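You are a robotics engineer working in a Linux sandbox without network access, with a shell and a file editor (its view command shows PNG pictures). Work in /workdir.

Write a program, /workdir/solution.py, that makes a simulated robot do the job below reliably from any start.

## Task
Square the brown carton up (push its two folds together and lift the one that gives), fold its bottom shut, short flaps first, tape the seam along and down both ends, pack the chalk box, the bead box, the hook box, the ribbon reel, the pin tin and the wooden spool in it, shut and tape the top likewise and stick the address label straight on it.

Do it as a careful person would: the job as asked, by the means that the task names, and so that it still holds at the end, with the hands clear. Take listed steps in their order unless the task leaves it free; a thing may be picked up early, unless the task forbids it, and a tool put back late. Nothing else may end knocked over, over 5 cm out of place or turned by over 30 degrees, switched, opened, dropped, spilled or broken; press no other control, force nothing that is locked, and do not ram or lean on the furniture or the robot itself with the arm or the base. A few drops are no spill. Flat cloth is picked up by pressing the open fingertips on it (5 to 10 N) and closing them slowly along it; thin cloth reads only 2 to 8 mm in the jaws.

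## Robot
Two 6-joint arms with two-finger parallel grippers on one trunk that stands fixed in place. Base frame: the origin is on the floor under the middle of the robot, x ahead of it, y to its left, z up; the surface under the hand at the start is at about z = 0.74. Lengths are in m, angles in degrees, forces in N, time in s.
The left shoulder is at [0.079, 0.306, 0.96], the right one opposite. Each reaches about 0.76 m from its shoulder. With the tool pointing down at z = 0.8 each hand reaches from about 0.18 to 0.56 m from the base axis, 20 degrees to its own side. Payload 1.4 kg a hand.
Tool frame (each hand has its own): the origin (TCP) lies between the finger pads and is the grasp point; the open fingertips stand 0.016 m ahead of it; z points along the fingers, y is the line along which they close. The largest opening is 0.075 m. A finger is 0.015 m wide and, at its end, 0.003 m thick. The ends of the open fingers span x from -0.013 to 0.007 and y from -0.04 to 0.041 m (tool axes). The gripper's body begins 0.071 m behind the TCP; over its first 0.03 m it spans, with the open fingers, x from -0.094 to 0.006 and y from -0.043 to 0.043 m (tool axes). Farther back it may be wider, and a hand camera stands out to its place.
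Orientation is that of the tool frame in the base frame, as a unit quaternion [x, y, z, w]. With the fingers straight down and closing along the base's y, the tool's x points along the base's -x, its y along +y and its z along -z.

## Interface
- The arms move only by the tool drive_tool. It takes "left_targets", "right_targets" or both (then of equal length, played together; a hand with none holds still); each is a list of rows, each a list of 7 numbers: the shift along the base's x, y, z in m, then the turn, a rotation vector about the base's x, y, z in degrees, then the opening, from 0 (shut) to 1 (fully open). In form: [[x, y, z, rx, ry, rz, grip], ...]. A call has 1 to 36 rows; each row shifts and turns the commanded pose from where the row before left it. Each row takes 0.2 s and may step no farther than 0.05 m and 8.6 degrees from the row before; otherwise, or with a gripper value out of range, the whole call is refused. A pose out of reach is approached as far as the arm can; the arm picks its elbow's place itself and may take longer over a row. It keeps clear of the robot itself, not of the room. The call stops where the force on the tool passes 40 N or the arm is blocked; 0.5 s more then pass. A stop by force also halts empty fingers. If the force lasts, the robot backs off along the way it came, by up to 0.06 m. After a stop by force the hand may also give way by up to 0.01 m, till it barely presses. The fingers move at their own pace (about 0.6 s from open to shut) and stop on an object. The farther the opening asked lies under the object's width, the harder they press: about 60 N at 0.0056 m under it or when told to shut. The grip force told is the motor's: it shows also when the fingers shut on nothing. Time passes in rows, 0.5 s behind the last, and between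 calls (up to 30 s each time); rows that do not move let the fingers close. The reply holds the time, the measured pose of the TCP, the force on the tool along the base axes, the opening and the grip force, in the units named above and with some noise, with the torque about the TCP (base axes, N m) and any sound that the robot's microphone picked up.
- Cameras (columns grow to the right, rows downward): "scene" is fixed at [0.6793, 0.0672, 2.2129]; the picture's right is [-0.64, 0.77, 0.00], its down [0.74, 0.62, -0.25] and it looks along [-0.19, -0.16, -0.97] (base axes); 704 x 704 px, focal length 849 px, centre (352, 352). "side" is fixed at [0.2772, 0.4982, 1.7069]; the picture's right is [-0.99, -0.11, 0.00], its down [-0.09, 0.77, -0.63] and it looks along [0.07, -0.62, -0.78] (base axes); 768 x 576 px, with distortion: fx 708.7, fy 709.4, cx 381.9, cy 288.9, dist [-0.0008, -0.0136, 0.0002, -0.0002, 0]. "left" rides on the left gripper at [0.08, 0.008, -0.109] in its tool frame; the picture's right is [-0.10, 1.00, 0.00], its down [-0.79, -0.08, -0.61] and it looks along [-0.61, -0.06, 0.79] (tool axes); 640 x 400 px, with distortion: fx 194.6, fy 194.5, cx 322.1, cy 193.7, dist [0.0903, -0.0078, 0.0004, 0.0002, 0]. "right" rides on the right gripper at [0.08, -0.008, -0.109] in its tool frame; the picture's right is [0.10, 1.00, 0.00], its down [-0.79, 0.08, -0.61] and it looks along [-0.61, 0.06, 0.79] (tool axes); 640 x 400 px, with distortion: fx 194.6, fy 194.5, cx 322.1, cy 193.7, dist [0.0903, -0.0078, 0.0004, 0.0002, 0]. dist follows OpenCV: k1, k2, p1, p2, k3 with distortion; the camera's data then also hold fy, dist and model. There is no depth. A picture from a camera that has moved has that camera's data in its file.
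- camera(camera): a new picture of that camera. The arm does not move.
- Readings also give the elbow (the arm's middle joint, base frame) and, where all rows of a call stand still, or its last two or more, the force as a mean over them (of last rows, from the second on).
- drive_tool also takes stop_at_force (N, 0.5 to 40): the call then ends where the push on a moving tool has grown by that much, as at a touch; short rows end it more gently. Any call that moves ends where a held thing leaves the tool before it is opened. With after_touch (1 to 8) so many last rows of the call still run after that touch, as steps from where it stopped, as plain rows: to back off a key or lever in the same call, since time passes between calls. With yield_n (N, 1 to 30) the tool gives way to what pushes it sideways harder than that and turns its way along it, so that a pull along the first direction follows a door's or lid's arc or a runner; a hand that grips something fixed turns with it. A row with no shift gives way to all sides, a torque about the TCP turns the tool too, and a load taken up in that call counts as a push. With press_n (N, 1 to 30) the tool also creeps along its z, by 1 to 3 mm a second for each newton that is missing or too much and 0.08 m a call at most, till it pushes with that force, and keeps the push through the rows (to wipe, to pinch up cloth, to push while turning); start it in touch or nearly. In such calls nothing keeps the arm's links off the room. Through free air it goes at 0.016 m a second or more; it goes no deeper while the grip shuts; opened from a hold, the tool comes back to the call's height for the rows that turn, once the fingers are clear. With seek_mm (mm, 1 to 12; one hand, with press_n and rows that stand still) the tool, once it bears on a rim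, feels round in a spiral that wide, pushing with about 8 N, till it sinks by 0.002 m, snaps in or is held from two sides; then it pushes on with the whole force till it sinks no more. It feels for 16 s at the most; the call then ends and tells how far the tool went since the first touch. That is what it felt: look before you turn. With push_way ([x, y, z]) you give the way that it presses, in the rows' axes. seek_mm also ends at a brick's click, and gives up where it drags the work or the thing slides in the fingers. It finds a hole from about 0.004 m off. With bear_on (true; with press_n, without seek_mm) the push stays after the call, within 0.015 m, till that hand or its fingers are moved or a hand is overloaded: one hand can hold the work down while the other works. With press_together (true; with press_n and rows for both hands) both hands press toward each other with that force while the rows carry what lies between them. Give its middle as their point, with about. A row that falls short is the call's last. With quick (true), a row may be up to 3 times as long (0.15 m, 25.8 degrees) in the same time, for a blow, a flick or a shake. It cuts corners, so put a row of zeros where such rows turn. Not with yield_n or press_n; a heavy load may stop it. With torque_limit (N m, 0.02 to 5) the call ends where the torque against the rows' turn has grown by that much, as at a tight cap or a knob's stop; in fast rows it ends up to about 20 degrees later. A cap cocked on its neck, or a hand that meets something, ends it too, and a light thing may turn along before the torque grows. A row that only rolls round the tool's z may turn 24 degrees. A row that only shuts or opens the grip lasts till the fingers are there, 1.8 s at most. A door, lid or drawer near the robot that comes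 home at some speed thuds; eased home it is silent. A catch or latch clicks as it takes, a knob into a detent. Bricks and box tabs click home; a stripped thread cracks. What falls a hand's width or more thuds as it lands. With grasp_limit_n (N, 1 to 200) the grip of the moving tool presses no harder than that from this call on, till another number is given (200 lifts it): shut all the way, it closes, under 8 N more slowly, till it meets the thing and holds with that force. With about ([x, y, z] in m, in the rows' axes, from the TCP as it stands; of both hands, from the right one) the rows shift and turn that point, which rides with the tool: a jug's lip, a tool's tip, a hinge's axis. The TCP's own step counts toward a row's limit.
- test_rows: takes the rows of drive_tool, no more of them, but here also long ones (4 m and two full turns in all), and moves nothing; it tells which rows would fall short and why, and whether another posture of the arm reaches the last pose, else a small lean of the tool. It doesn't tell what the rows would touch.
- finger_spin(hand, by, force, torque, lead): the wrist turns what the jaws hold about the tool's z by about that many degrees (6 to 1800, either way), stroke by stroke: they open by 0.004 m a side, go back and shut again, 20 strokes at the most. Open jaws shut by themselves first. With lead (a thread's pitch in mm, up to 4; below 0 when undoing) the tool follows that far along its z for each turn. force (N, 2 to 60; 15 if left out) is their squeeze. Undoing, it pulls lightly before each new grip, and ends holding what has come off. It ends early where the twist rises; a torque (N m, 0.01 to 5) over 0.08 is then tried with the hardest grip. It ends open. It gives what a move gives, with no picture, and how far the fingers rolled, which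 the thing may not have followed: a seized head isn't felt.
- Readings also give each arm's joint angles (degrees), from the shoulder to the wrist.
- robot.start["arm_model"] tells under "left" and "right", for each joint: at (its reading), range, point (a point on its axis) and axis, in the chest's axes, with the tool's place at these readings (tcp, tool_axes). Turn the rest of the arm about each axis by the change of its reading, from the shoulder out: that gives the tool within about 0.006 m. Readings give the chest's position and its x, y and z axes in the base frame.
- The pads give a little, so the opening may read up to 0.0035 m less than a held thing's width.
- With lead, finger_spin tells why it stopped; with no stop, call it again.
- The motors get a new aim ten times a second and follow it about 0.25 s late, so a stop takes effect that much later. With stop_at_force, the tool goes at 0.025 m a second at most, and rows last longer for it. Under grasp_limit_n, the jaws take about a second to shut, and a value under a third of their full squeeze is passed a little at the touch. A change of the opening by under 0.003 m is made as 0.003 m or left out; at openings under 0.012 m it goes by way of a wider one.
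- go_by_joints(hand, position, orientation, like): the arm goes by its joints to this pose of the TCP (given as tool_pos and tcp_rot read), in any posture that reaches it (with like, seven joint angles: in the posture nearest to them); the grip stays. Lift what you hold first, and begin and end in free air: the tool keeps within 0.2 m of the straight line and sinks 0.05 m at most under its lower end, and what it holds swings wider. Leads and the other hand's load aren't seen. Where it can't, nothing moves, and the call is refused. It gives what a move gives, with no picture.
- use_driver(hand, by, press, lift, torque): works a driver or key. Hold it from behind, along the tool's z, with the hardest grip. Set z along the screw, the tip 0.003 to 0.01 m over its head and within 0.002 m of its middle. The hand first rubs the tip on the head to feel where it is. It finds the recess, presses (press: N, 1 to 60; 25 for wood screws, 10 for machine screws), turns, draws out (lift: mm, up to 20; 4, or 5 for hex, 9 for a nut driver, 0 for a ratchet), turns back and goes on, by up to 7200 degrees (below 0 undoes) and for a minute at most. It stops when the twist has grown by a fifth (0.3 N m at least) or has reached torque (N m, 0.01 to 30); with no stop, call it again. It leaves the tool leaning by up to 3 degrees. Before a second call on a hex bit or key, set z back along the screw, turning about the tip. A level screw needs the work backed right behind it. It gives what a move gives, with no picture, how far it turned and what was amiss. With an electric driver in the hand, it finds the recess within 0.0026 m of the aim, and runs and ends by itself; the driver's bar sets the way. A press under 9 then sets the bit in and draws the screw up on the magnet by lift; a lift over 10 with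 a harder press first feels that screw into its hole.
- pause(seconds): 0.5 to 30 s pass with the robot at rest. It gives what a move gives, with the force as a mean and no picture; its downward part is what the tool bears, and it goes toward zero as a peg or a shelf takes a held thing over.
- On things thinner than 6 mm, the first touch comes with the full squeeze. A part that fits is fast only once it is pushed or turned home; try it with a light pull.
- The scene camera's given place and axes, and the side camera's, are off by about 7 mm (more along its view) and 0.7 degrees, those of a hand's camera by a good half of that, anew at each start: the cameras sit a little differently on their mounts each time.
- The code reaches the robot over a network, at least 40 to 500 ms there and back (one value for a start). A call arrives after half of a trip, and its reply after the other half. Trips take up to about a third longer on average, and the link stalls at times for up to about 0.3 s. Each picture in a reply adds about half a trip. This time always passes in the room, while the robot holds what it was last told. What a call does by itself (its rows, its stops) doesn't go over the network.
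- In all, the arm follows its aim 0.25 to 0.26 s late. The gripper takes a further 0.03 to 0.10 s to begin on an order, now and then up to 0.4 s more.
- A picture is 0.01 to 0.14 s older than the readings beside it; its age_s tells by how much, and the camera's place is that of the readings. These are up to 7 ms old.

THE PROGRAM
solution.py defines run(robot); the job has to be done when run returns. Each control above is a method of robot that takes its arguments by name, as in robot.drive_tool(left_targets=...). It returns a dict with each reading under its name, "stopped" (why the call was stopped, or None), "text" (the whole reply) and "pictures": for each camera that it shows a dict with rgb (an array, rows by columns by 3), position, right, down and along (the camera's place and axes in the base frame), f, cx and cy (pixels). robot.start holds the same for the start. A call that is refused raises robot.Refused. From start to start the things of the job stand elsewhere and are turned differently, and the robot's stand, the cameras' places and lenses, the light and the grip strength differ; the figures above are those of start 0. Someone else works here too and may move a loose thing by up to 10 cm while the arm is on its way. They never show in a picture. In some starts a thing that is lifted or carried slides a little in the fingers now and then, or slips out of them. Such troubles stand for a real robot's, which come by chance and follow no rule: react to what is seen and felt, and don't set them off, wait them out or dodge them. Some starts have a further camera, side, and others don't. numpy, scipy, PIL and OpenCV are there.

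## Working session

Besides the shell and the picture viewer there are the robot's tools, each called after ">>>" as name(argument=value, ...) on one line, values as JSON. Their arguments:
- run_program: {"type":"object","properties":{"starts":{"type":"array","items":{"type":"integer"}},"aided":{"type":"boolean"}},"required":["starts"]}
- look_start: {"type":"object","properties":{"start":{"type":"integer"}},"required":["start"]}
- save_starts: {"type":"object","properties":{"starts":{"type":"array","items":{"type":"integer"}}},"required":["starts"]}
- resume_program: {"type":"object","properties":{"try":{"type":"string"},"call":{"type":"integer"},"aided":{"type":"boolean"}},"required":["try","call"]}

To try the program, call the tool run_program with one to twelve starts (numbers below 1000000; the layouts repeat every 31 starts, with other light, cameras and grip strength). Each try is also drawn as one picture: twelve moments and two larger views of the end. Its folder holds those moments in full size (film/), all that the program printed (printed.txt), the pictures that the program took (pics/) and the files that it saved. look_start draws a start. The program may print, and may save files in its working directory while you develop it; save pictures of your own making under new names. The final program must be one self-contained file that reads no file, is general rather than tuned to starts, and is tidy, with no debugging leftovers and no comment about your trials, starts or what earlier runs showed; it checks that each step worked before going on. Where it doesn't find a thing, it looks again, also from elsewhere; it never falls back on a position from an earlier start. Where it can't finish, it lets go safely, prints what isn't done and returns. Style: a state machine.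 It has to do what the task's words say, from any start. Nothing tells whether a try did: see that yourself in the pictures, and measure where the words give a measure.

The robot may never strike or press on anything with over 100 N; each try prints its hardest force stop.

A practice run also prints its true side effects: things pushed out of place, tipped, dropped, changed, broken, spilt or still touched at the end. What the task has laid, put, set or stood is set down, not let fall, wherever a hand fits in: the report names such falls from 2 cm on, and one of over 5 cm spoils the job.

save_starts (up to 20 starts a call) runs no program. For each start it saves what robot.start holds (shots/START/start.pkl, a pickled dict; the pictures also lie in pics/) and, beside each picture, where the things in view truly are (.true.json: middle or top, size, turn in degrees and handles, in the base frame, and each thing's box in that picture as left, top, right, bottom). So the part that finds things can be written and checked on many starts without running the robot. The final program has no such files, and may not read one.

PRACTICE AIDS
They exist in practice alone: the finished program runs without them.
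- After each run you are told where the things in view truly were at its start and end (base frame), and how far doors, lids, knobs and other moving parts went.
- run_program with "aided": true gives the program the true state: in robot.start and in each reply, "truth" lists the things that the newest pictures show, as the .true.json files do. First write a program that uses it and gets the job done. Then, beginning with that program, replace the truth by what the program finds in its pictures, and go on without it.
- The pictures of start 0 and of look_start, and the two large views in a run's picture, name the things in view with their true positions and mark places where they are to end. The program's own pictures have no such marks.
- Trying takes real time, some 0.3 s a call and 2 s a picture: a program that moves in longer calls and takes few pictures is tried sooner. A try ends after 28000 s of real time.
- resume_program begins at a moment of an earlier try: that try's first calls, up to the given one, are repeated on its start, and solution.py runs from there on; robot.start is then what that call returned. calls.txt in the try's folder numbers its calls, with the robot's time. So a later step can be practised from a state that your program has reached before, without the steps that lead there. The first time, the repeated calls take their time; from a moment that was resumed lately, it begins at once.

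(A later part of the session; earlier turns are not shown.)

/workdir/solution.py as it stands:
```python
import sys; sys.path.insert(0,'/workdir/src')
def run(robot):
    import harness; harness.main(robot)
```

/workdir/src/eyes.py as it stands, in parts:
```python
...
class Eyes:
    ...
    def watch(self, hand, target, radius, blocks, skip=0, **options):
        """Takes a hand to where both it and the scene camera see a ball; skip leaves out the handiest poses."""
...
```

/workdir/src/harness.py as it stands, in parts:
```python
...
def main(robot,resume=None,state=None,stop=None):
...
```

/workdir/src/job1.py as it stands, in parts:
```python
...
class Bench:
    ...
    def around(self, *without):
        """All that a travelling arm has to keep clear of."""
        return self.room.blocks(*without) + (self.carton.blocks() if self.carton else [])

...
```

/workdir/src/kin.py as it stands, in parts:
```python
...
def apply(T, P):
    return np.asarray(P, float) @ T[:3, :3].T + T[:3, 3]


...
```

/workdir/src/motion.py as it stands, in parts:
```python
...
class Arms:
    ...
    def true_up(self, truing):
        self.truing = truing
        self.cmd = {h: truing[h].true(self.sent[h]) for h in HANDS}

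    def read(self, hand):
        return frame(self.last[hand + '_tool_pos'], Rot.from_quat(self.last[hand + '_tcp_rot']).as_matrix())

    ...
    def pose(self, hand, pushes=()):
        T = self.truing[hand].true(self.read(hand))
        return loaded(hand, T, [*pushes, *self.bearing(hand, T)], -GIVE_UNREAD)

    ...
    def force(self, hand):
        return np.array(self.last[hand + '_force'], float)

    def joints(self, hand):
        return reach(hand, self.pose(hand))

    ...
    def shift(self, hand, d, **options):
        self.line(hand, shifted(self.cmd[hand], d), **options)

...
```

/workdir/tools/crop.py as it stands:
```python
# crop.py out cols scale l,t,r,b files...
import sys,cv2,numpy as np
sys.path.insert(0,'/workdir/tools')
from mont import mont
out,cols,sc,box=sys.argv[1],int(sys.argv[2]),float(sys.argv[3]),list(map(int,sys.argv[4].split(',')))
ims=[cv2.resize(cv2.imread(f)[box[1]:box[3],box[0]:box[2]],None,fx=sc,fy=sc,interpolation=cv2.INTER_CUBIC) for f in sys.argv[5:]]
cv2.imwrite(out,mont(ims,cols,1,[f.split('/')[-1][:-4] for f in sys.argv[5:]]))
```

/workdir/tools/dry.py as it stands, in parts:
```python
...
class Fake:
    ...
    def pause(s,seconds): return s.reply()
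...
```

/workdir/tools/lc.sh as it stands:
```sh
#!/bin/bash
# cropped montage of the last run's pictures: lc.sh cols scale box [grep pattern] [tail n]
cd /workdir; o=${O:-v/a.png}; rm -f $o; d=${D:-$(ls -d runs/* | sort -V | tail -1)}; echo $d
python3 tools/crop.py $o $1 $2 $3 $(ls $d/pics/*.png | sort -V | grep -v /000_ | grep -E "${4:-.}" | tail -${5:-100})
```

>>> run_program(starts=[16,4], aided=true)

```text
start 16: the program ran to its end; ended at 281 s after 151 calls; force stops 0; side effects: none; picture: runs/074_start16/film.png
truly, at the start (base frame, m): brown carton middle [0.431, -0.122, 0.742], turned -86.0 degrees; chalk box middle [0.266, 0.022, 0.752], turned -166.0 degrees; brown carton inside top [0.387, -0.125, 0.818], turned -86.0 degrees; bead box middle [0.279, 0.111, 0.757], turned 15.0 degrees; hook box middle [0.496, 0.079, 0.75], turned 34.0 degrees; ribbon reel middle [0.31, 0.235, 0.754], turned 18.0 degrees; pin tin middle [0.382, 0.17, 0.753], turned -86.0 degrees; wooden spool middle [0.418, 0.228, 0.76], turned -174.0 degrees; address label middle [0.594, 0.14, 0.815], turned -86.0 degrees; brown carton left bottom flap middle [0.344, -0.093, 0.748], turned to 0.0 degrees (shut 90.0, open 0.0); brown carton front bottom flap middle [0.343, -0.128, 0.742], turned to 0.0 degrees (shut 90.0, open 0.0); spool rod middle [0.377, 0.305, 0.794], turned -86.0 degrees; brown carton left wall middle [0.429, -0.087, 0.748], turned to 2.0 degrees (shut 90.0, open 0.0); brown carton back bottom flap middle [0.353, -0.278, 0.751], turned to 0.0 degrees (shut 90.0, open 0.0); cone holder middle [0.284, 0.294, 0.757], turned -86.0 degrees; spool rod middle [0.418, 0.308, 0.794], turned -86.0 degrees
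truly, at the end (base frame, m): brown carton middle [0.369, -0.274, 0.895], turned -44.0 degrees; chalk box middle [0.266, 0.022, 0.752], turned -166.0 degrees; bead box middle [0.279, 0.111, 0.757], turned 15.0 degrees; hook box middle [0.496, 0.079, 0.75], turned 34.0 degrees; ribbon reel middle [0.31, 0.235, 0.754], turned 18.0 degrees; pin tin middle [0.382, 0.17, 0.753], turned -86.0 degrees; wooden spool middle [0.418, 0.228, 0.76], turned -174.0 degrees; address label middle [0.594, 0.14, 0.815], turned -86.0 degrees; brown carton front top flap middle [0.307, -0.338, 0.895], turned to 0.6 degrees (shut 90.0, open 0.0); brown carton front bottom flap middle [0.431, -0.211, 0.898], turned to -3.8 degrees (shut 90.0, open 0.0); brown carton left bottom flap middle [0.355, -0.187, 0.82], turned to 81.3 degrees (shut 90.0, open 0.0); brown carton right bottom flap middle [0.462, -0.29, 0.817], turned to 80.2 degrees (shut 90.0, open 0.0); brown carton left wall middle [0.291, -0.198, 0.818], turned to 87.5 degrees (shut 90.0, open 0.0); brown carton right wall middle [0.451, -0.355, 0.818], turned to 87.5 degrees (shut 90.0, open 0.0); brown carton left top flap middle [0.233, -0.259, 0.818], turned to 1.4 degrees (shut 90.0, open 0.0); brown carton right top flap middle [0.392, -0.415, 0.819], turned to 0.0 degrees (shut 90.0, open 0.0)
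truly, parts that move: brown carton left bottom flap turns from 90 (shut) to 0 (open) degrees: 0 at the start, -1.3 to 151.4 on the way, 81.3 at the end; brown carton front bottom flap turns from 90 (shut) to 0 (open) degrees: 0 at the start, -22.8 to 0 on the way, -3.8 at the end; brown carton left wall turns from 90 (shut) to 0 (open) degrees: 2 at the start, 2 to 89.5 on the way, 87.5 at the end; brown carton back bottom flap turns from 90 (shut) to 0 (open) degrees: 0 at the start, -2.6 to 1.6 on the way, 1.1 at the end; brown carton back wall turns from 90 (shut) to 0 (open) degrees: 178 at the start, 90.4 to 178 on the way, 92.8 at the end; brown carton left top flap turns from 90 (shut) to 0 (open) degrees: 0 at the start, 0 to 1.4 on the way, 1.4 at the end; brown carton front top flap turns from 90 (shut) to 0 (open) degrees: 0 at the start, 0 to 1.3 on the way, 0.6 at the end; brown carton back top flap turns from 90 (shut) to 0 (open) degrees: 0 at the start, 0 to 0 on the way, 0 at the end
r (0.439 -0.195 -87) sk2  sup0.90 n557 | [0 2 0] y-87.0 t0 sk2
  fit@52 slr (0.438 -0.178 -87) sk39  sup0.78 n607 | [0 2 0] y-87.0 t0 sk40
  fit@61 slr (0.437 -0.144 -87) sk72 R1 sup0.81 n645 | [0 1 0] y-87.0 t0 sk72
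== stand call 61 t134 cpu12
    goal [ 0.42  -0.17   0.866] -78.0
    raise (30, -90, 0.02)
  fit@65 slr (0.436 -0.145 -87) sk72  sup0.75 n710 | [0 0 0] y-87.0 t0 sk72
  fit@73 slr (0.407 -0.215 -78) sk73 N1 sup0.68 n677 | [ 0 -2 -2] y-78.0 t84 sk72 bB1
  fit@77 slr (0.401 -0.190 -78) sk88 N1 sup0.73 n659 | [ 1  0 -2] y-78.0 t83 sk87 bB1
  fit@82 slr (0.401 -0.185 -78) sk90 F2 sup0.73 n647 | [ 1  0 -2] y-77.0 t84 sk90 bB2
  fit@89 slr (0.403 -0.186 -72) sk83 L1 N2 F1 sup0.88 n723 | [2 1 0] y-71.0 t90 sk82 bB2
== fold_short call 89 t173 cpu15
    bend R ('right', -15, -0.025, 1)
  fit@93 slr (0.403 -0.186 -71) sk83 L1 N1 F1 sup0.84 n769 | [2 0 0] y-71.0 t90 sk82 bB2
  fit@103 slr (0.401 -0.187 -70) sk82 L2 R22 N2 F-1 sup0.84 n725 | [0 0 0] y-70.0 t90 sk82 bB-2 rB20
    bend L ('right', 15, 0, -1)
  fit@108 slr (0.401 -0.187 -70) sk82 R21 F-2 sup0.87 n544 | [0 0 0] y-70.0 t90 sk82 bB-2 rB20
  fit@119 slr (0.401 -0.188 -70) sk82 L20 R22 F-2 sup0.85 n660 | [0 0 0] y-70.0 t90 sk82 bB-2 fB-2 lB20 rB20
    press {'left': (0, 62, 0), 'right': (30, 69, 0)} {'L': 144, 'R': 144}
  fit@124 slr (0.401 -0.187 -70) sk82 L21 R21 F-2 sup0.92 n513 | [0 1 0] y-70.0 t90 sk82 bB-2 fB-2 lB20 rB20
    left 0.0062 [ 2.  -3.   2.2]
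    right 0.001 [-1.8  2.4  0.6]
  peek@127 [-4  6  0] y-69.0 t90 sk87 lB151 rB148 
  fit@133 slr (0.403 -0.185 -69) sk87 L84 R84 F-2 sup0.81 n628 | [0 0 0] y-69.0 t90 sk87 bB-2 fB-2 lB83 rB81
== fold_long call 133 t250 cpu19
    goal [ 0.48  -0.2    0.866] -48.0
    bend N ('left', 20, 0.098, 1)
  fit@137 slr (0.402 -0.185 -69) sk87 L84 R83 F-2 sup0.83 n599 | [-1 -1  0] y-69.0 t90 sk87 bB-2 fB-2 lB83 rB81
  fit@148 slr (0.487 -0.176 -45) sk88 L84 R83 N57 F-2 sup0.05 n53 | [ 62  46 -29] y-44.0 t180 sk88 fB-4 lB81 lT1 rB80
  fit@148 slr (0.352 -0.290 -44) sk89 L82 R83 N66 F6 sup0.37 n213 | [-71 -70 -29] y-44.0 t180 sk88 fB-4 lB81 lT1 rB80
    state = state()
  File "/workdir/src/job.py", line 74, in fold_long
    self.locate(loose(0.01, 4, 1.5, 3, 8))
    ~~~~~~~~~~~^^^^^^^^^^^^^^^^^^^^^^^^^^^
  File "/workdir/src/job1.py", line 142, in locate
    raise Trouble('the carton does not look as it should')
kin.Trouble: the carton does not look as it should

END call 151 t278 cpu21 mem231 [0.369, -0.274, 0.895] y-44.0 t180 sk88 fB-4 lB81 lT1 rB80

start 4: the program ran to its end; ended at 105 s after 51 calls; force stops 0; side effects: none; picture: runs/074_start4/film.png
truly, at the start (base frame, m): brown carton middle [0.462, -0.152, 0.742], turned -56.0 degrees; chalk box middle [0.463, 0.058, 0.752], turned 127.0 degrees; brown carton inside top [0.426, -0.177, 0.818], turned -56.0 degrees; bead box middle [0.315, -0.027, 0.757], turned 112.0 degrees; hook box middle [0.557, 0.014, 0.75], turned -39.0 degrees; ribbon reel middle [0.345, 0.083, 0.754], turned -54.0 degrees; pin tin middle [0.42, 0.159, 0.753], turned 84.0 degrees; wooden spool middle [0.48, 0.148, 0.76], turned 174.0 degrees; address label middle [0.665, 0.027, 0.815], turned -64.0 degrees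; cone holder middle [0.354, 0.41, 0.757], turned -91.0 degrees; cone holder middle [0.353, 0.35, 0.757], turned -91.0 degrees; brown carton left bottom flap middle [0.372, -0.17, 0.748], turned to 0.0 degrees (shut 90.0, open 0.0); felt pad middle [0.356, 0.486, 0.744], turned -91.0 degrees; brown carton front bottom flap middle [0.389, -0.202, 0.742], turned to 0.0 degrees (shut 90.0, open 0.0); cone holder middle [0.351, 0.29, 0.757], turned -91.0 degrees; felt pad middle [0.358, 0.569, 0.744], turned -91.0 degrees
truly, at the end (base frame, m): brown carton middle [0.459, -0.138, 0.742], turned -58.0 degrees; chalk box middle [0.463, 0.058, 0.752], turned 127.0 degrees; brown carton inside top [0.422, -0.162, 0.818], turned -58.0 degrees; bead box middle [0.315, -0.027, 0.757], turned 112.0 degrees; hook box middle [0.557, 0.014, 0.75], turned -39.0 degrees; ribbon reel middle [0.345, 0.083, 0.754], turned -54.0 degrees; pin tin middle [0.42, 0.159, 0.753], turned 84.0 degrees; wooden spool middle [0.48, 0.148, 0.76], turned 174.0 degrees; address label middle [0.665, 0.027, 0.815], turned -64.0 degrees; brown carton left top flap middle [0.512, -0.063, 0.748], turned to 0.0 degrees (shut 90.0, open 0.0); brown carton left wall middle [0.441, -0.108, 0.748], turned to 2.0 degrees (shut 90.0, open 0.0); brown carton front top flap middle [0.534, -0.09, 0.742], turned to 0.0 degrees (shut 90.0, open 0.0); brown carton back bottom flap middle [0.464, -0.312, 0.751], turned to 0.0 degrees (shut 90.0, open 0.0); brown carton right bottom flap middle [0.486, -0.34, 0.744], turned to -0.0 degrees (shut 90.0, open 0.0); brown carton left bottom flap middle [0.369, -0.153, 0.748], turned to 0.0 degrees (shut 90.0, open 0.0); spool rod middle [0.443, 0.233, 0.794], turned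 -91.0 degrees
truly, parts that move: brown carton left bottom flap turns from 90 (shut) to 0 (open) degrees: 0 at the start, 0 to 0 on the way, 0 at the end; brown carton front bottom flap turns from 90 (shut) to 0 (open) degrees: 0 at the start, 0 to 0 on the way, 0 at the end; brown carton left wall turns from 90 (shut) to 0 (open) degrees: 2 at the start, 2 to 2 on the way, 2 at the end; brown carton left top flap turns from 90 (shut) to 0 (open) degrees: 0 at the start, 0 to 0 on the way, 0 at the end; brown carton front top flap turns from 90 (shut) to 0 (open) degrees: 0 at the start, 0 to 0 on the way, 0 at the end; brown carton back wall turns from 90 (shut) to 0 (open) degrees: 178 at the start, 178 to 178 on the way, 178 at the end; brown carton back bottom flap turns from 90 (shut) to 0 (open) degrees: 0 at the start, 0 to 0 on the way, 0 at the end; brown carton back top flap turns from 90 (shut) to 0 (open) degrees: 0 at the start, 0 to 0 on the way, 0 at the end
== survey call 1 t1 cpu0
  fit@4 s (0.512 -0.222 -56) sk2  sup0.99 n280 | [ 8 -8  0] y-56.0 t0
  fit@27 s (0.512 -0.222 -56) sk2  sup0.98 n272 | [ 8 -8  0] y-56.0 t0
  cal [2 4 4 6 1 0 4 5 0 3] [-0.008  0.011  0.     0.     0.     0.127]
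  see@27 tape gun scene 0.58 None None
  see@28 tape gun scene 0.69 None None
  see@30 tape gun right 0.85 [-7 14] -3
== make_room call 30 t69 cpu12
  fit@31 s (0.504 -0.211 -56) sk2  sup0.99 n267 | [0 3 0] y-56.0 t0
  fit@36 slr (0.505 -0.211 -56) sk2  sup0.92 n551 | [1 3 0] y-56.0 t0 sk2
  fit@48 slr (0.499 -0.200 -58) sk2  sup0.96 n629 | [0 1 0] y-58.0 t0 sk2
== square call 48 t104 cpu13
    ~~~~~~~~~~~~^^
  File "/workdir/src/job2.py", line 71, in open_up
    pin, lifter = required(plan_squaring(self.carton, self.room.blocks()), 'square the carton')
                  ~~~~~~~~^^^^^^^^^^^^^^^^^^^^^^^^^^^^^^^^^^^^^^^^^^^^^^^^^^^^^^^^^^^^^^^^^^^^^
  File "/workdir/src/job2.py", line 9, in required
    raise Trouble('there is no room to ' + what)
kin.Trouble: there is no room to square the carton

END call 51 t104 cpu13 mem226 [0.459, -0.138, 0.742] y-58.0 t0 sk2
```

```bash
cd /workdir; for r in 044 046 047 048; do echo "## $r"; cut -c1-170 runs/${r}_start16/printed.txt | grep -E "^C|leftB|rightB"; done; grep -v '^import\|^from' runs/047_start16/solution.py;  grep -v '^import\|^from' runs/048_start16/solution.py; awk '$1>=78 && $1<=86' runs/074_start16/log.txt | cut -c1-150;  awk '$1>=32' runs/074_start4/log.txt | cut -c1-190
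```

```text
## 044
C [0.334, -0.105, 0.866] y-74.0 t90 | backB 1.8 | frontB 1.1 | leftB 0.4 | leftW 87.8 | rightB 26.7
ready tip -23 65 F 0.2 -1.3 C [0.334, -0.105, 0.866] y-74.0 t90 | backB 1.8 | leftB 0.4 | leftT -0.0 | leftW 87.8 | rightB 26.7
b tip 52 44 F -1.2 3.8 C [0.334, -0.103, 0.866] y-74.0 t90 | backB 1.0 | frontB 1.1 | leftB 0.4 | leftT -0.0 | leftW 87.5 | rightB 53.3
90 tip 61 1 F 0.5 2.6 C [0.334, -0.103, 0.866] y-74.0 t90 | backB 0.7 | frontB 1.1 | leftB 0.4 | leftW 87.5 | rightB 96.8
up tip 27 72 F 1.9 -0.7 C [0.334, -0.104, 0.866] y-74.0 t90 | backB 0.7 | frontB 1.1 | leftB 0.4 | leftT -0.0 | leftW 87.4 | rightB 49.9
115 tip 50 -18 F 0.8 2.7 C [0.334, -0.104, 0.866] y-74.0 t90 | backB 0.7 | frontB 1.1 | leftB 0.4 | leftW 87.5 | rightB 118.3
up tip 41 51 F 0.7 -1.5 C [0.334, -0.104, 0.866] y-74.0 t90 | backB 0.7 | frontB 1.1 | leftB 0.4 | leftT -0.0 | leftW 87.5 | rightB 62.5
135 tip 39 -42 F 0.9 1.9 C [0.342, -0.141, 0.866] y-75.0 t90 | backB 0.7 | frontB 1.1 | leftB 0.4 | leftW 87.2 | rightB 121.3
up tip 37 50 F -0.4 -1.2 C [0.345, -0.152, 0.866] y-74.0 t90 | backB 0.7 | frontB 1.1 | leftB 0.4 | leftT -0.0 | leftW 87.5 | rightB 67.5
C [0.345, -0.152, 0.866] y-74.0 t90 | backB 0.7 | frontB 1.1 | leftB 0.4 | leftT -0.0 | leftW 87.5 | rightB 67.5
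## 046
C [0.356, -0.161, 0.866] y-71.0 t90 | backB 0.5 | frontB 1.0 | leftB 20.4 | leftT -0.0 | leftW 87.4 | rightB 67.4
112 [ 0.8 -0.1  2.4] C [0.357, -0.158, 0.867] y-71.0 t90 | backB 0.5 | frontB 0.4 | leftB 112.4 | leftW 87.4 | rightB 67.4
up [ 0.5 -1.1  1.4] C [0.356, -0.156, 0.866] y-71.0 t90 | frontB 0.4 | leftB 58.8 | leftW 87.4 | rightB 67.4 | rightT 0.0
[9.1 1.3 1.3] 15 [-7.3  2.4  1.9] C [0.351, -0.156, 0.866] y-78.0 t90 | backB 5.8 | frontB 4.3 | leftB 58.7 | leftW 89.5 | rightB 67.4
[12.8  3.2  5.2] 35 [-14.2  -1.8   9.1] C [0.353, -0.156, 0.866] y-80.0 t90 | backB 5.3 | frontB 5.1 | frontT -1.6 | leftB 58.8 | leftW 89.8 | rightB 67.4
[19.   5.1 11.2] 60 [-20.5   1.3  21.9] C [0.363, -0.154, 0.866] y-81.0 t90 | backB 4.6 | frontB 6.0 | frontT -8.7 | leftB 58.9 | leftW 90.3 | rightB 67.4
## 047
ready [0.8 1.  0.1] 0.0749 C [0.356, -0.156, 0.866] y-71.0 t90 | backB 0.5 | frontB 0.4 | leftB 58.7 | rightB 67.4 | rightT 0.0
0 [0.1 0.2 1.9] 0.0749 C [0.356, -0.156, 0.866] y-71.0 t90 | backB 0.5 | frontB 0.4 | leftB 58.7 | rightB 91.7 | rightT 0.0
-20 [-0.4  0.4  3.2] 0.0749 C [0.356, -0.156, 0.866] y-71.0 t90 | backB 0.5 | frontB 0.4 | frontT 1.1 | rightB 111.8 | rightT 0.0
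-35 [0. 0. 3.] 0.0581 C [0.357, -0.162, 0.866] y-71.0 t90 | backB 0.5 | frontB 0.4 | frontT 1.0 | rightB 123.2 | rightT 0.0
-42 [-3.2 -0.3  3.6] 0.042 C [0.353, -0.158, 0.866] y-69.0 t90 | backB 0.5 | frontB 0.4 | frontT 0.9 | rightB 138.3 | rightT 0.0
24 [ 2.3 -0.1  3.3] 0.0259 C [0.35, -0.16, 0.866] y-67.0 t90 | backB 0.5 | frontB 0.4 | frontT 0.9 | rightB 156.0 | rightT 0.0
14 [3.3 0.6 1.9] 0.0132 C [0.35, -0.161, 0.866] y-66.0 t90 | backB 0.5 | frontB 0.4 | frontT 0.9 | rightB 167.5 | rightT 0.0
up [-1.  -0.8 -1.6] 0.0749 C [0.351, -0.173, 0.866] y-64.0 t90 | backB 0.5 | frontB 0.4 | leftB 58.6 | rightB 106.1 | rightT 0.0
## 048
C [0.348, -0.166, 0.866] y-67.0 t90 | backB 0.5 | frontB 0.4 | leftB 81.9 | leftT -0.0 | leftW 87.4 | rightB 92.1
[-1.   0.8  0.4] C [0.359, -0.162, 0.866] y-66.0 t90 | backB 1.0 | frontB 0.4 | leftB 77.5 | leftT -0.0 | leftW 87.4 | rightB 92.0
[ 2.4 -0.5  3.5] C [0.37, -0.183, 0.866] y-63.0 t81 | backB 73.9 | frontB -1.0 | leftB 89.3 | leftT -0.0 | leftW 92.4 | rightB 91.8
C [0.365, -0.174, 0.866] y-62.0 t90 | backB 37.0 | frontB -1.0 | leftB 85.4 | leftT 0.0 | leftW 89.8 | rightB 91.7
[-0.7  0.9  0.4] C [0.378, -0.166, 0.866] y-62.0 t90 | backB 36.6 | frontB -2.6 | frontT 0.7 | leftB 82.2 | leftT 0.0 | leftW 87.4 | rightB 91.7
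[ 0.1 -1.3  3.2] C [0.411, -0.174, 0.871] y-57.0 t90 | backB 28.2 | frontB 75.8 | leftB 89.3 | leftT 0.0 | leftW 87.4 | rightB 91.6
C [0.4, -0.168, 0.866] y-59.0 t90 | backB 28.2 | frontB 38.1 | leftB 88.5 | leftT 0.0 | leftW 87.4 | rightB 91.6
def run(robot):
    a=Arms(robot); eye=Eye(robot); D=(0.356,-0.156,-71)
    B=boxof(eye,D); h='right'
    a.shift('left',vec(-0.05,0.1,0))
    hg,n,t,_=B.hinge('R'); Rm=RZ(B.yaw+90,78)
    def at(x,z,w): return frame(hg+(x-w/2-0.002)*n+z*UP-0.025*B.f-Rm@TIP,Rm)
    def go(*pts,w=0.075,step=0.006):
        path=[a.cmd[h]]
        for p in pts: path+=between(path[-1],at(*p,w),step)
        a.run({h:path[1:]},{h:w})
    def st(tag): print(tag,np.round(a.force(h),1),a.width(h),end=' '); eye.state(h)
    a.travel(h,at(0.05,0.06,0.075),B.blocks(dict(L=59,R=67))+TABLE16,0.075); a.settle(h,at(0.05,0.06,0.075)); st('ready')
    go((0.052,0.0)); st(0)
    go((0.052,-0.02)); st(-20)
    go((0.052,-0.035),w=0.058); st(-35)
    go((0.038,-0.042),w=0.042); st(-42)
    a.grip(h,0.042,grasp_limit_n=12)
    go((0.02,-0.042),w=0.024); st('24')
    go((0.01,-0.042),w=0.014); st('14')
    go((0.04,-0.03),w=0.055); go((0.05,0.0),(0.05,0.06)); st('up')
def run(robot):
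    a=Arms(robot); eye=Eye(robot); D=(0.351,-0.173,-64)
    B=boxof(eye,D)
    squeeze(a,B,'L',0.034,dict(L=59,R=106)); eye.state('right'); B=boxof(eye,D)
    a.travel('right',frame(vec(0.36,-0.40,1.0),RZ(40,60)),B.blocks(dict(L=90,R=106))+TABLE16)
    def rep(): print(np.round(a.force('left'),1),end=' '); eye.state('left')
    sidebend(a,B,'F',80,dict(L=90,R=106),report=rep); eye.state('left'); B=boxof(eye,D)
    sidebend(a,B,'N',80,dict(L=90,R=106,F=42),report=rep); eye.state('left','side')
78 t163 raise_up:126<stand:49 R5 [0.4619, -0.1675, 1.0021] F[-1.8, -0.8, -0.7] w0.0029 
79 t164 locate:135<raise_up:120 L2 [0.3054, -0.0167, 1.0524] F[1.5, -2.0, 0.4] w0.0000 
83 t168 raise_up:128<stand:49 R5 [0.4801, -0.1627, 0.9974] F[-1.8, -0.5, -1.8] w0.0300 
84 t169 let_go:100<raise_up:129 R1 [0.4801, -0.1627, 0.9975] F[-1.0, -0.8, -1.1] w0.0300 
85 t170 let_go:101<raise_up:129 R3 [0.4801, -0.1616, 1.0418] F[-2.8, -0.3, -2.0] w0.0300 
86 t173 locate:135<stand:50 R10 [0.3048, -0.2705, 1.0887] F[-0.5, -0.2, 1.2] w0.0300 
32 t77 go_both:41<slide_flat:37 L18 [0.3555, -0.0726, 0.8166] F[-1.4, 1.5, 0.1] w0.0000 
33 t83 go_both:41<slide_flat:37 R27 [0.5804, -0.4029, 0.8219] F[-4.5, 1.3, 0.4] w0.0000 
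37 t85 touch_table:18<slide_flat:40 L3 [0.3549, -0.0726, 0.771] F[-0.5, 0.4, 2.0] w0.0000 
38 t87 touch_table:19<slide_flat:40 L15 [0.3578, -0.0788, 0.7643] F[0.9, -0.4, -1.0] w0.0000 stopped in row 9 (left hand): the force on the tool changed by as much as was asked; the commande
39 t88 touch_table:18<slide_flat:40 R3 [0.5809, -0.4043, 0.7749] F[-4.1, 1.8, -0.2] w0.0000 
40 t91 touch_table:19<slide_flat:40 R15 [0.581, -0.4032, 0.7611] F[3.3, -0.7, 1.4] w0.0000 stopped in row 9 (right hand): the force on the tool changed by as much as was asked; the commanded
41 t93 slide_flat:41<make_room:33 L8 [0.3666, -0.0887, 0.777] F[0.8, 0.1, -0.2] w0.0000 R8 [0.5707, -0.3931, 0.7605] F[1.2, -0.5, 0.4] w0.0000 
42 t98 slide_flat:43<make_room:33 L21 [0.4255, -0.0997, 0.7755] F[-1.0, 1.2, 0.5] w0.0000 R21 [0.4612, -0.4607, 0.7613] F[3.2, 0.1, 1.5] w0.0000 
43 t100 slide_flat:45<make_room:33 L10 [0.4225, -0.0801, 0.8334] F[0.5, -0.2, -1.1] w0.0000 R10 [0.4586, -0.4822, 0.8278] F[-0.7, 0.4, -0.8] w0.0000 
44 t102 locate:135<make_room:34 L5 [0.4518, 0.0024, 0.919] F[1.4, -0.8, -0.1] w0.0000 
45 t104 locate:135<make_room:34 R6 [0.3938, -0.3862, 0.9684] F[1.6, -2.4, 1.7] w0.0000 
```

View /workdir/runs/074_start4/film.png

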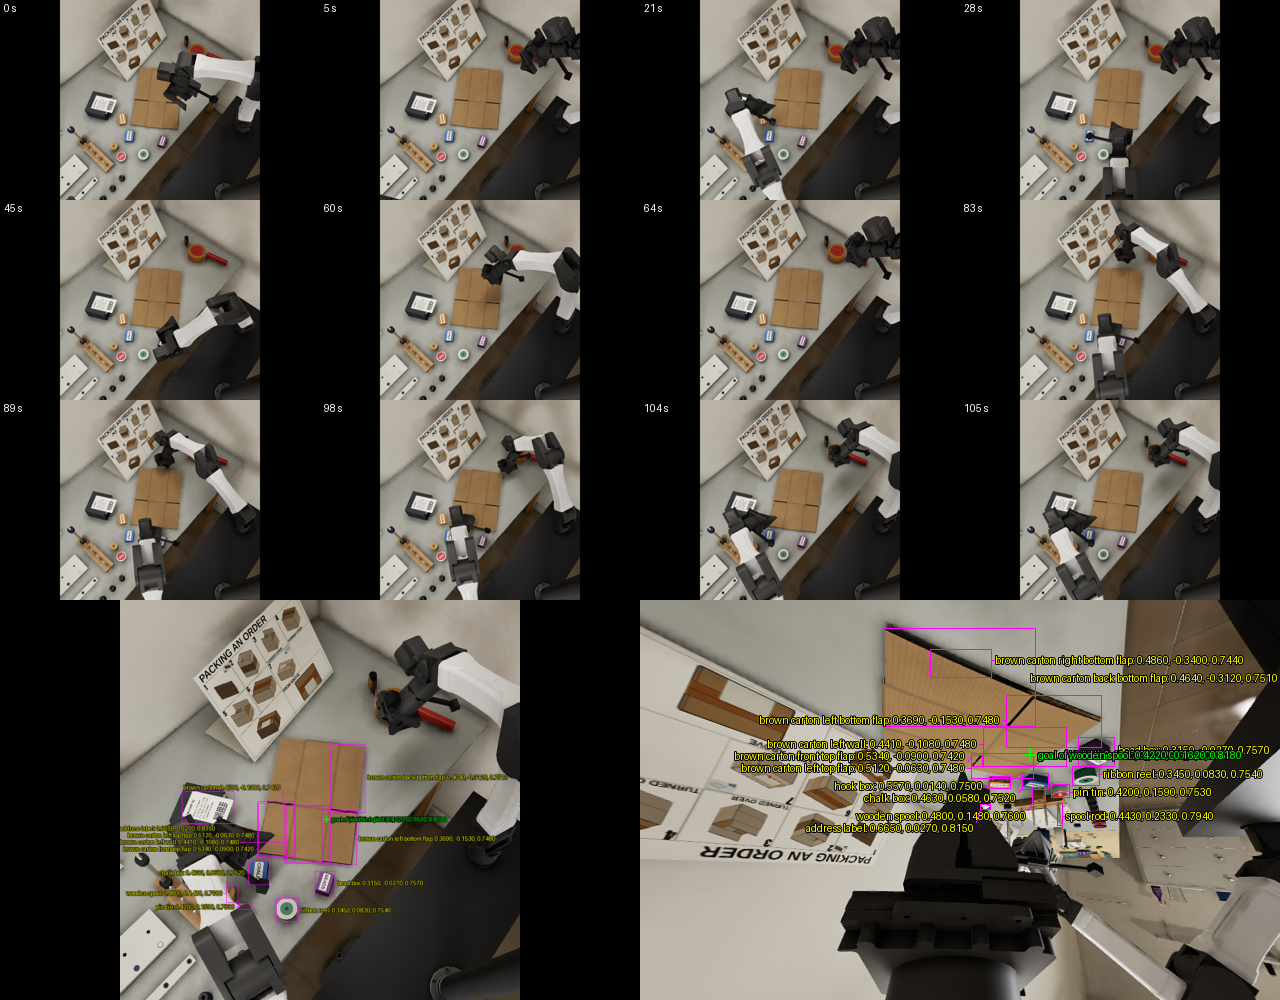

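```bash
cd /workdir; cat > solution.py <<'E'
import sys; sys.path.insert(0,'/workdir/src')
def run(robot):
    import harness
    from harness import np,apply,TIP,UP,azimuth,shifted
    def st(job):
        a=job.arms; a.last=a.robot.pause(seconds=0.5); a.sent={h:a.read(h) for h in ('left','right')}; a.true_up(a.truing)
        def rep(): T=a.pose('left'); print(a.tip('left').round(4),T[:3,2].round(3),T[:3,0].round(2),a.force('left'),a.joints('left').round(1))
        rep()
        for i in range(5): a.shift('left',-0.004*UP,step=0.002); rep()
        T=a.pose('left'); job.eyes.watch('right',apply(T,(0,0,-0.03)),0.05,job.around(),distances=(0.25,0.3))
    harness.main(robot,'074_start4/30',st)
E
```

```text
(no output)
```

>>> resume_program(try="074_start4", call=37, aided=true)

```text
start 4: the program ran to its end; ended at 95 s after 10 calls; force stops 0; side effects: np beads is still touched; picture: runs/075_start4/film.png
truly, at the start (base frame, m): brown carton middle [0.462, -0.152, 0.742], turned -56.0 degrees; chalk box middle [0.463, 0.058, 0.752], turned 127.0 degrees; brown carton inside top [0.426, -0.177, 0.818], turned -56.0 degrees; bead box middle [0.315, -0.027, 0.757], turned 112.0 degrees; hook box middle [0.557, 0.014, 0.75], turned -39.0 degrees; ribbon reel middle [0.345, 0.083, 0.754], turned -54.0 degrees; pin tin middle [0.42, 0.159, 0.753], turned 84.0 degrees; wooden spool middle [0.48, 0.148, 0.76], turned 174.0 degrees; address label middle [0.665, 0.027, 0.815], turned -64.0 degrees; cone holder middle [0.354, 0.41, 0.757], turned -91.0 degrees; cone holder middle [0.353, 0.35, 0.757], turned -91.0 degrees; brown carton left bottom flap middle [0.372, -0.17, 0.748], turned to 0.0 degrees (shut 90.0, open 0.0); felt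 pad middle [0.356, 0.486, 0.744], turned -91.0 degrees; brown carton front bottom flap middle [0.389, -0.202, 0.742], turned to 0.0 degrees (shut 90.0, open 0.0); cone holder middle [0.351, 0.29, 0.757], turned -91.0 degrees; felt pad middle [0.358, 0.569, 0.744], turned -91.0 degrees
truly, at the end (base frame, m): brown carton middle [0.462, -0.152, 0.742], turned -56.0 degrees; chalk box middle [0.463, 0.058, 0.752], turned 127.0 degrees; brown carton inside top [0.426, -0.177, 0.818], turned -56.0 degrees; bead box middle [0.316, -0.027, 0.757], turned 112.0 degrees; hook box middle [0.557, 0.014, 0.75], turned -39.0 degrees; ribbon reel middle [0.345, 0.083, 0.754], turned -54.0 degrees; pin tin middle [0.42, 0.159, 0.753], turned 84.0 degrees; wooden spool middle [0.48, 0.148, 0.76], turned 174.0 degrees; address label middle [0.665, 0.027, 0.815], turned -64.0 degrees; brown carton left wall middle [0.443, -0.123, 0.748], turned to 2.0 degrees (shut 90.0, open 0.0); brown carton left bottom flap middle [0.372, -0.17, 0.748], turned to 0.0 degrees (shut 90.0, open 0.0); brown carton front bottom flap middle [0.389, -0.202, 0.742], turned to 0.0 degrees (shut 90.0, open 0.0); brown carton left top flap middle [0.513, -0.075, 0.748], turned to 0.0 degrees (shut 90.0, open 0.0); brown carton front top flap middle [0.536, -0.102, 0.742], turned to 0.0 degrees (shut 90.0, open 0.0); brown carton back wall middle [0.547, -0.276, 0.751], turned to 178.0 degrees (shut 90.0, open 0.0); brown carton back bottom flap middle [0.473, -0.326, 0.751], turned to 0.0 degrees (shut 90.0, open 0.0)
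truly, parts that move: brown carton left bottom flap turns from 90 (shut) to 0 (open) degrees: 0 at the start, 0 to 0 on the way, 0 at the end; brown carton front bottom flap turns from 90 (shut) to 0 (open) degrees: 0 at the start, 0 to 0 on the way, 0 at the end; brown carton left wall turns from 90 (shut) to 0 (open) degrees: 2 at the start, 2 to 2 on the way, 2 at the end; brown carton left top flap turns from 90 (shut) to 0 (open) degrees: 0 at the start, 0 to 0 on the way, 0 at the end; brown carton front top flap turns from 90 (shut) to 0 (open) degrees: 0 at the start, 0 to 0 on the way, 0 at the end; brown carton back wall turns from 90 (shut) to 0 (open) degrees: 178 at the start, 178 to 178 on the way, 178 at the end; brown carton back bottom flap turns from 90 (shut) to 0 (open) degrees: 0 at the start, 0 to 0 on the way, 0 at the end; brown carton back top flap turns from 90 (shut) to 0 (open) degrees: 0 at the start, 0 to 0 on the way, 0 at the end
== st call 30 t0 cpu0
[ 0.3628 -0.0704  0.7517] [ 0.281 -0.497 -0.821] [-0.87 -0.48 -0.01] [0.2 0.8 1.2] [-41.7  40.4 114.9  -8.6 -10.6 -73.8]
[ 0.3626 -0.0705  0.7478] [ 0.279 -0.497 -0.822] [-0.87 -0.48 -0.  ] [0.2 0.1 1.2] [-41.7  41.1 114.9  -9.2 -10.7 -73.8]
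[ 0.364  -0.0729  0.746 ] [ 0.284 -0.506 -0.814] [-0.88 -0.48 -0.01] [-1.   0.2  1.5] [-41.7  41.7 114.8 -10.6 -10.8 -73.9]
[ 0.3653 -0.0748  0.7448] [ 0.287 -0.514 -0.808] [-0.87 -0.48 -0.  ] [-0.7  0.1  2.1] [-41.7  42.3 114.7 -11.5 -11.1 -74.1]
[ 0.3661 -0.0763  0.7438] [ 0.289 -0.523 -0.802] [-0.88 -0.48 -0.  ] [-0.8  0.6  3.3] [-41.7  42.7 114.8 -12.5 -11.4 -74.2]
[ 0.3672 -0.0797  0.7422] [ 0.289 -0.536 -0.793] [-0.88 -0.48  0.01] [-1.2 -0.3  5.5] [-41.7  43.5 114.6 -13.9 -12.  -74.7]
END call 40 t95 cpu0 mem87 [0.462, -0.152, 0.742] y-56.0 t0 sk2
```

```bash
cd /workdir; tools/lc.sh 1 3 170,0,470,250 right
```

```text
runs/075_start4
```

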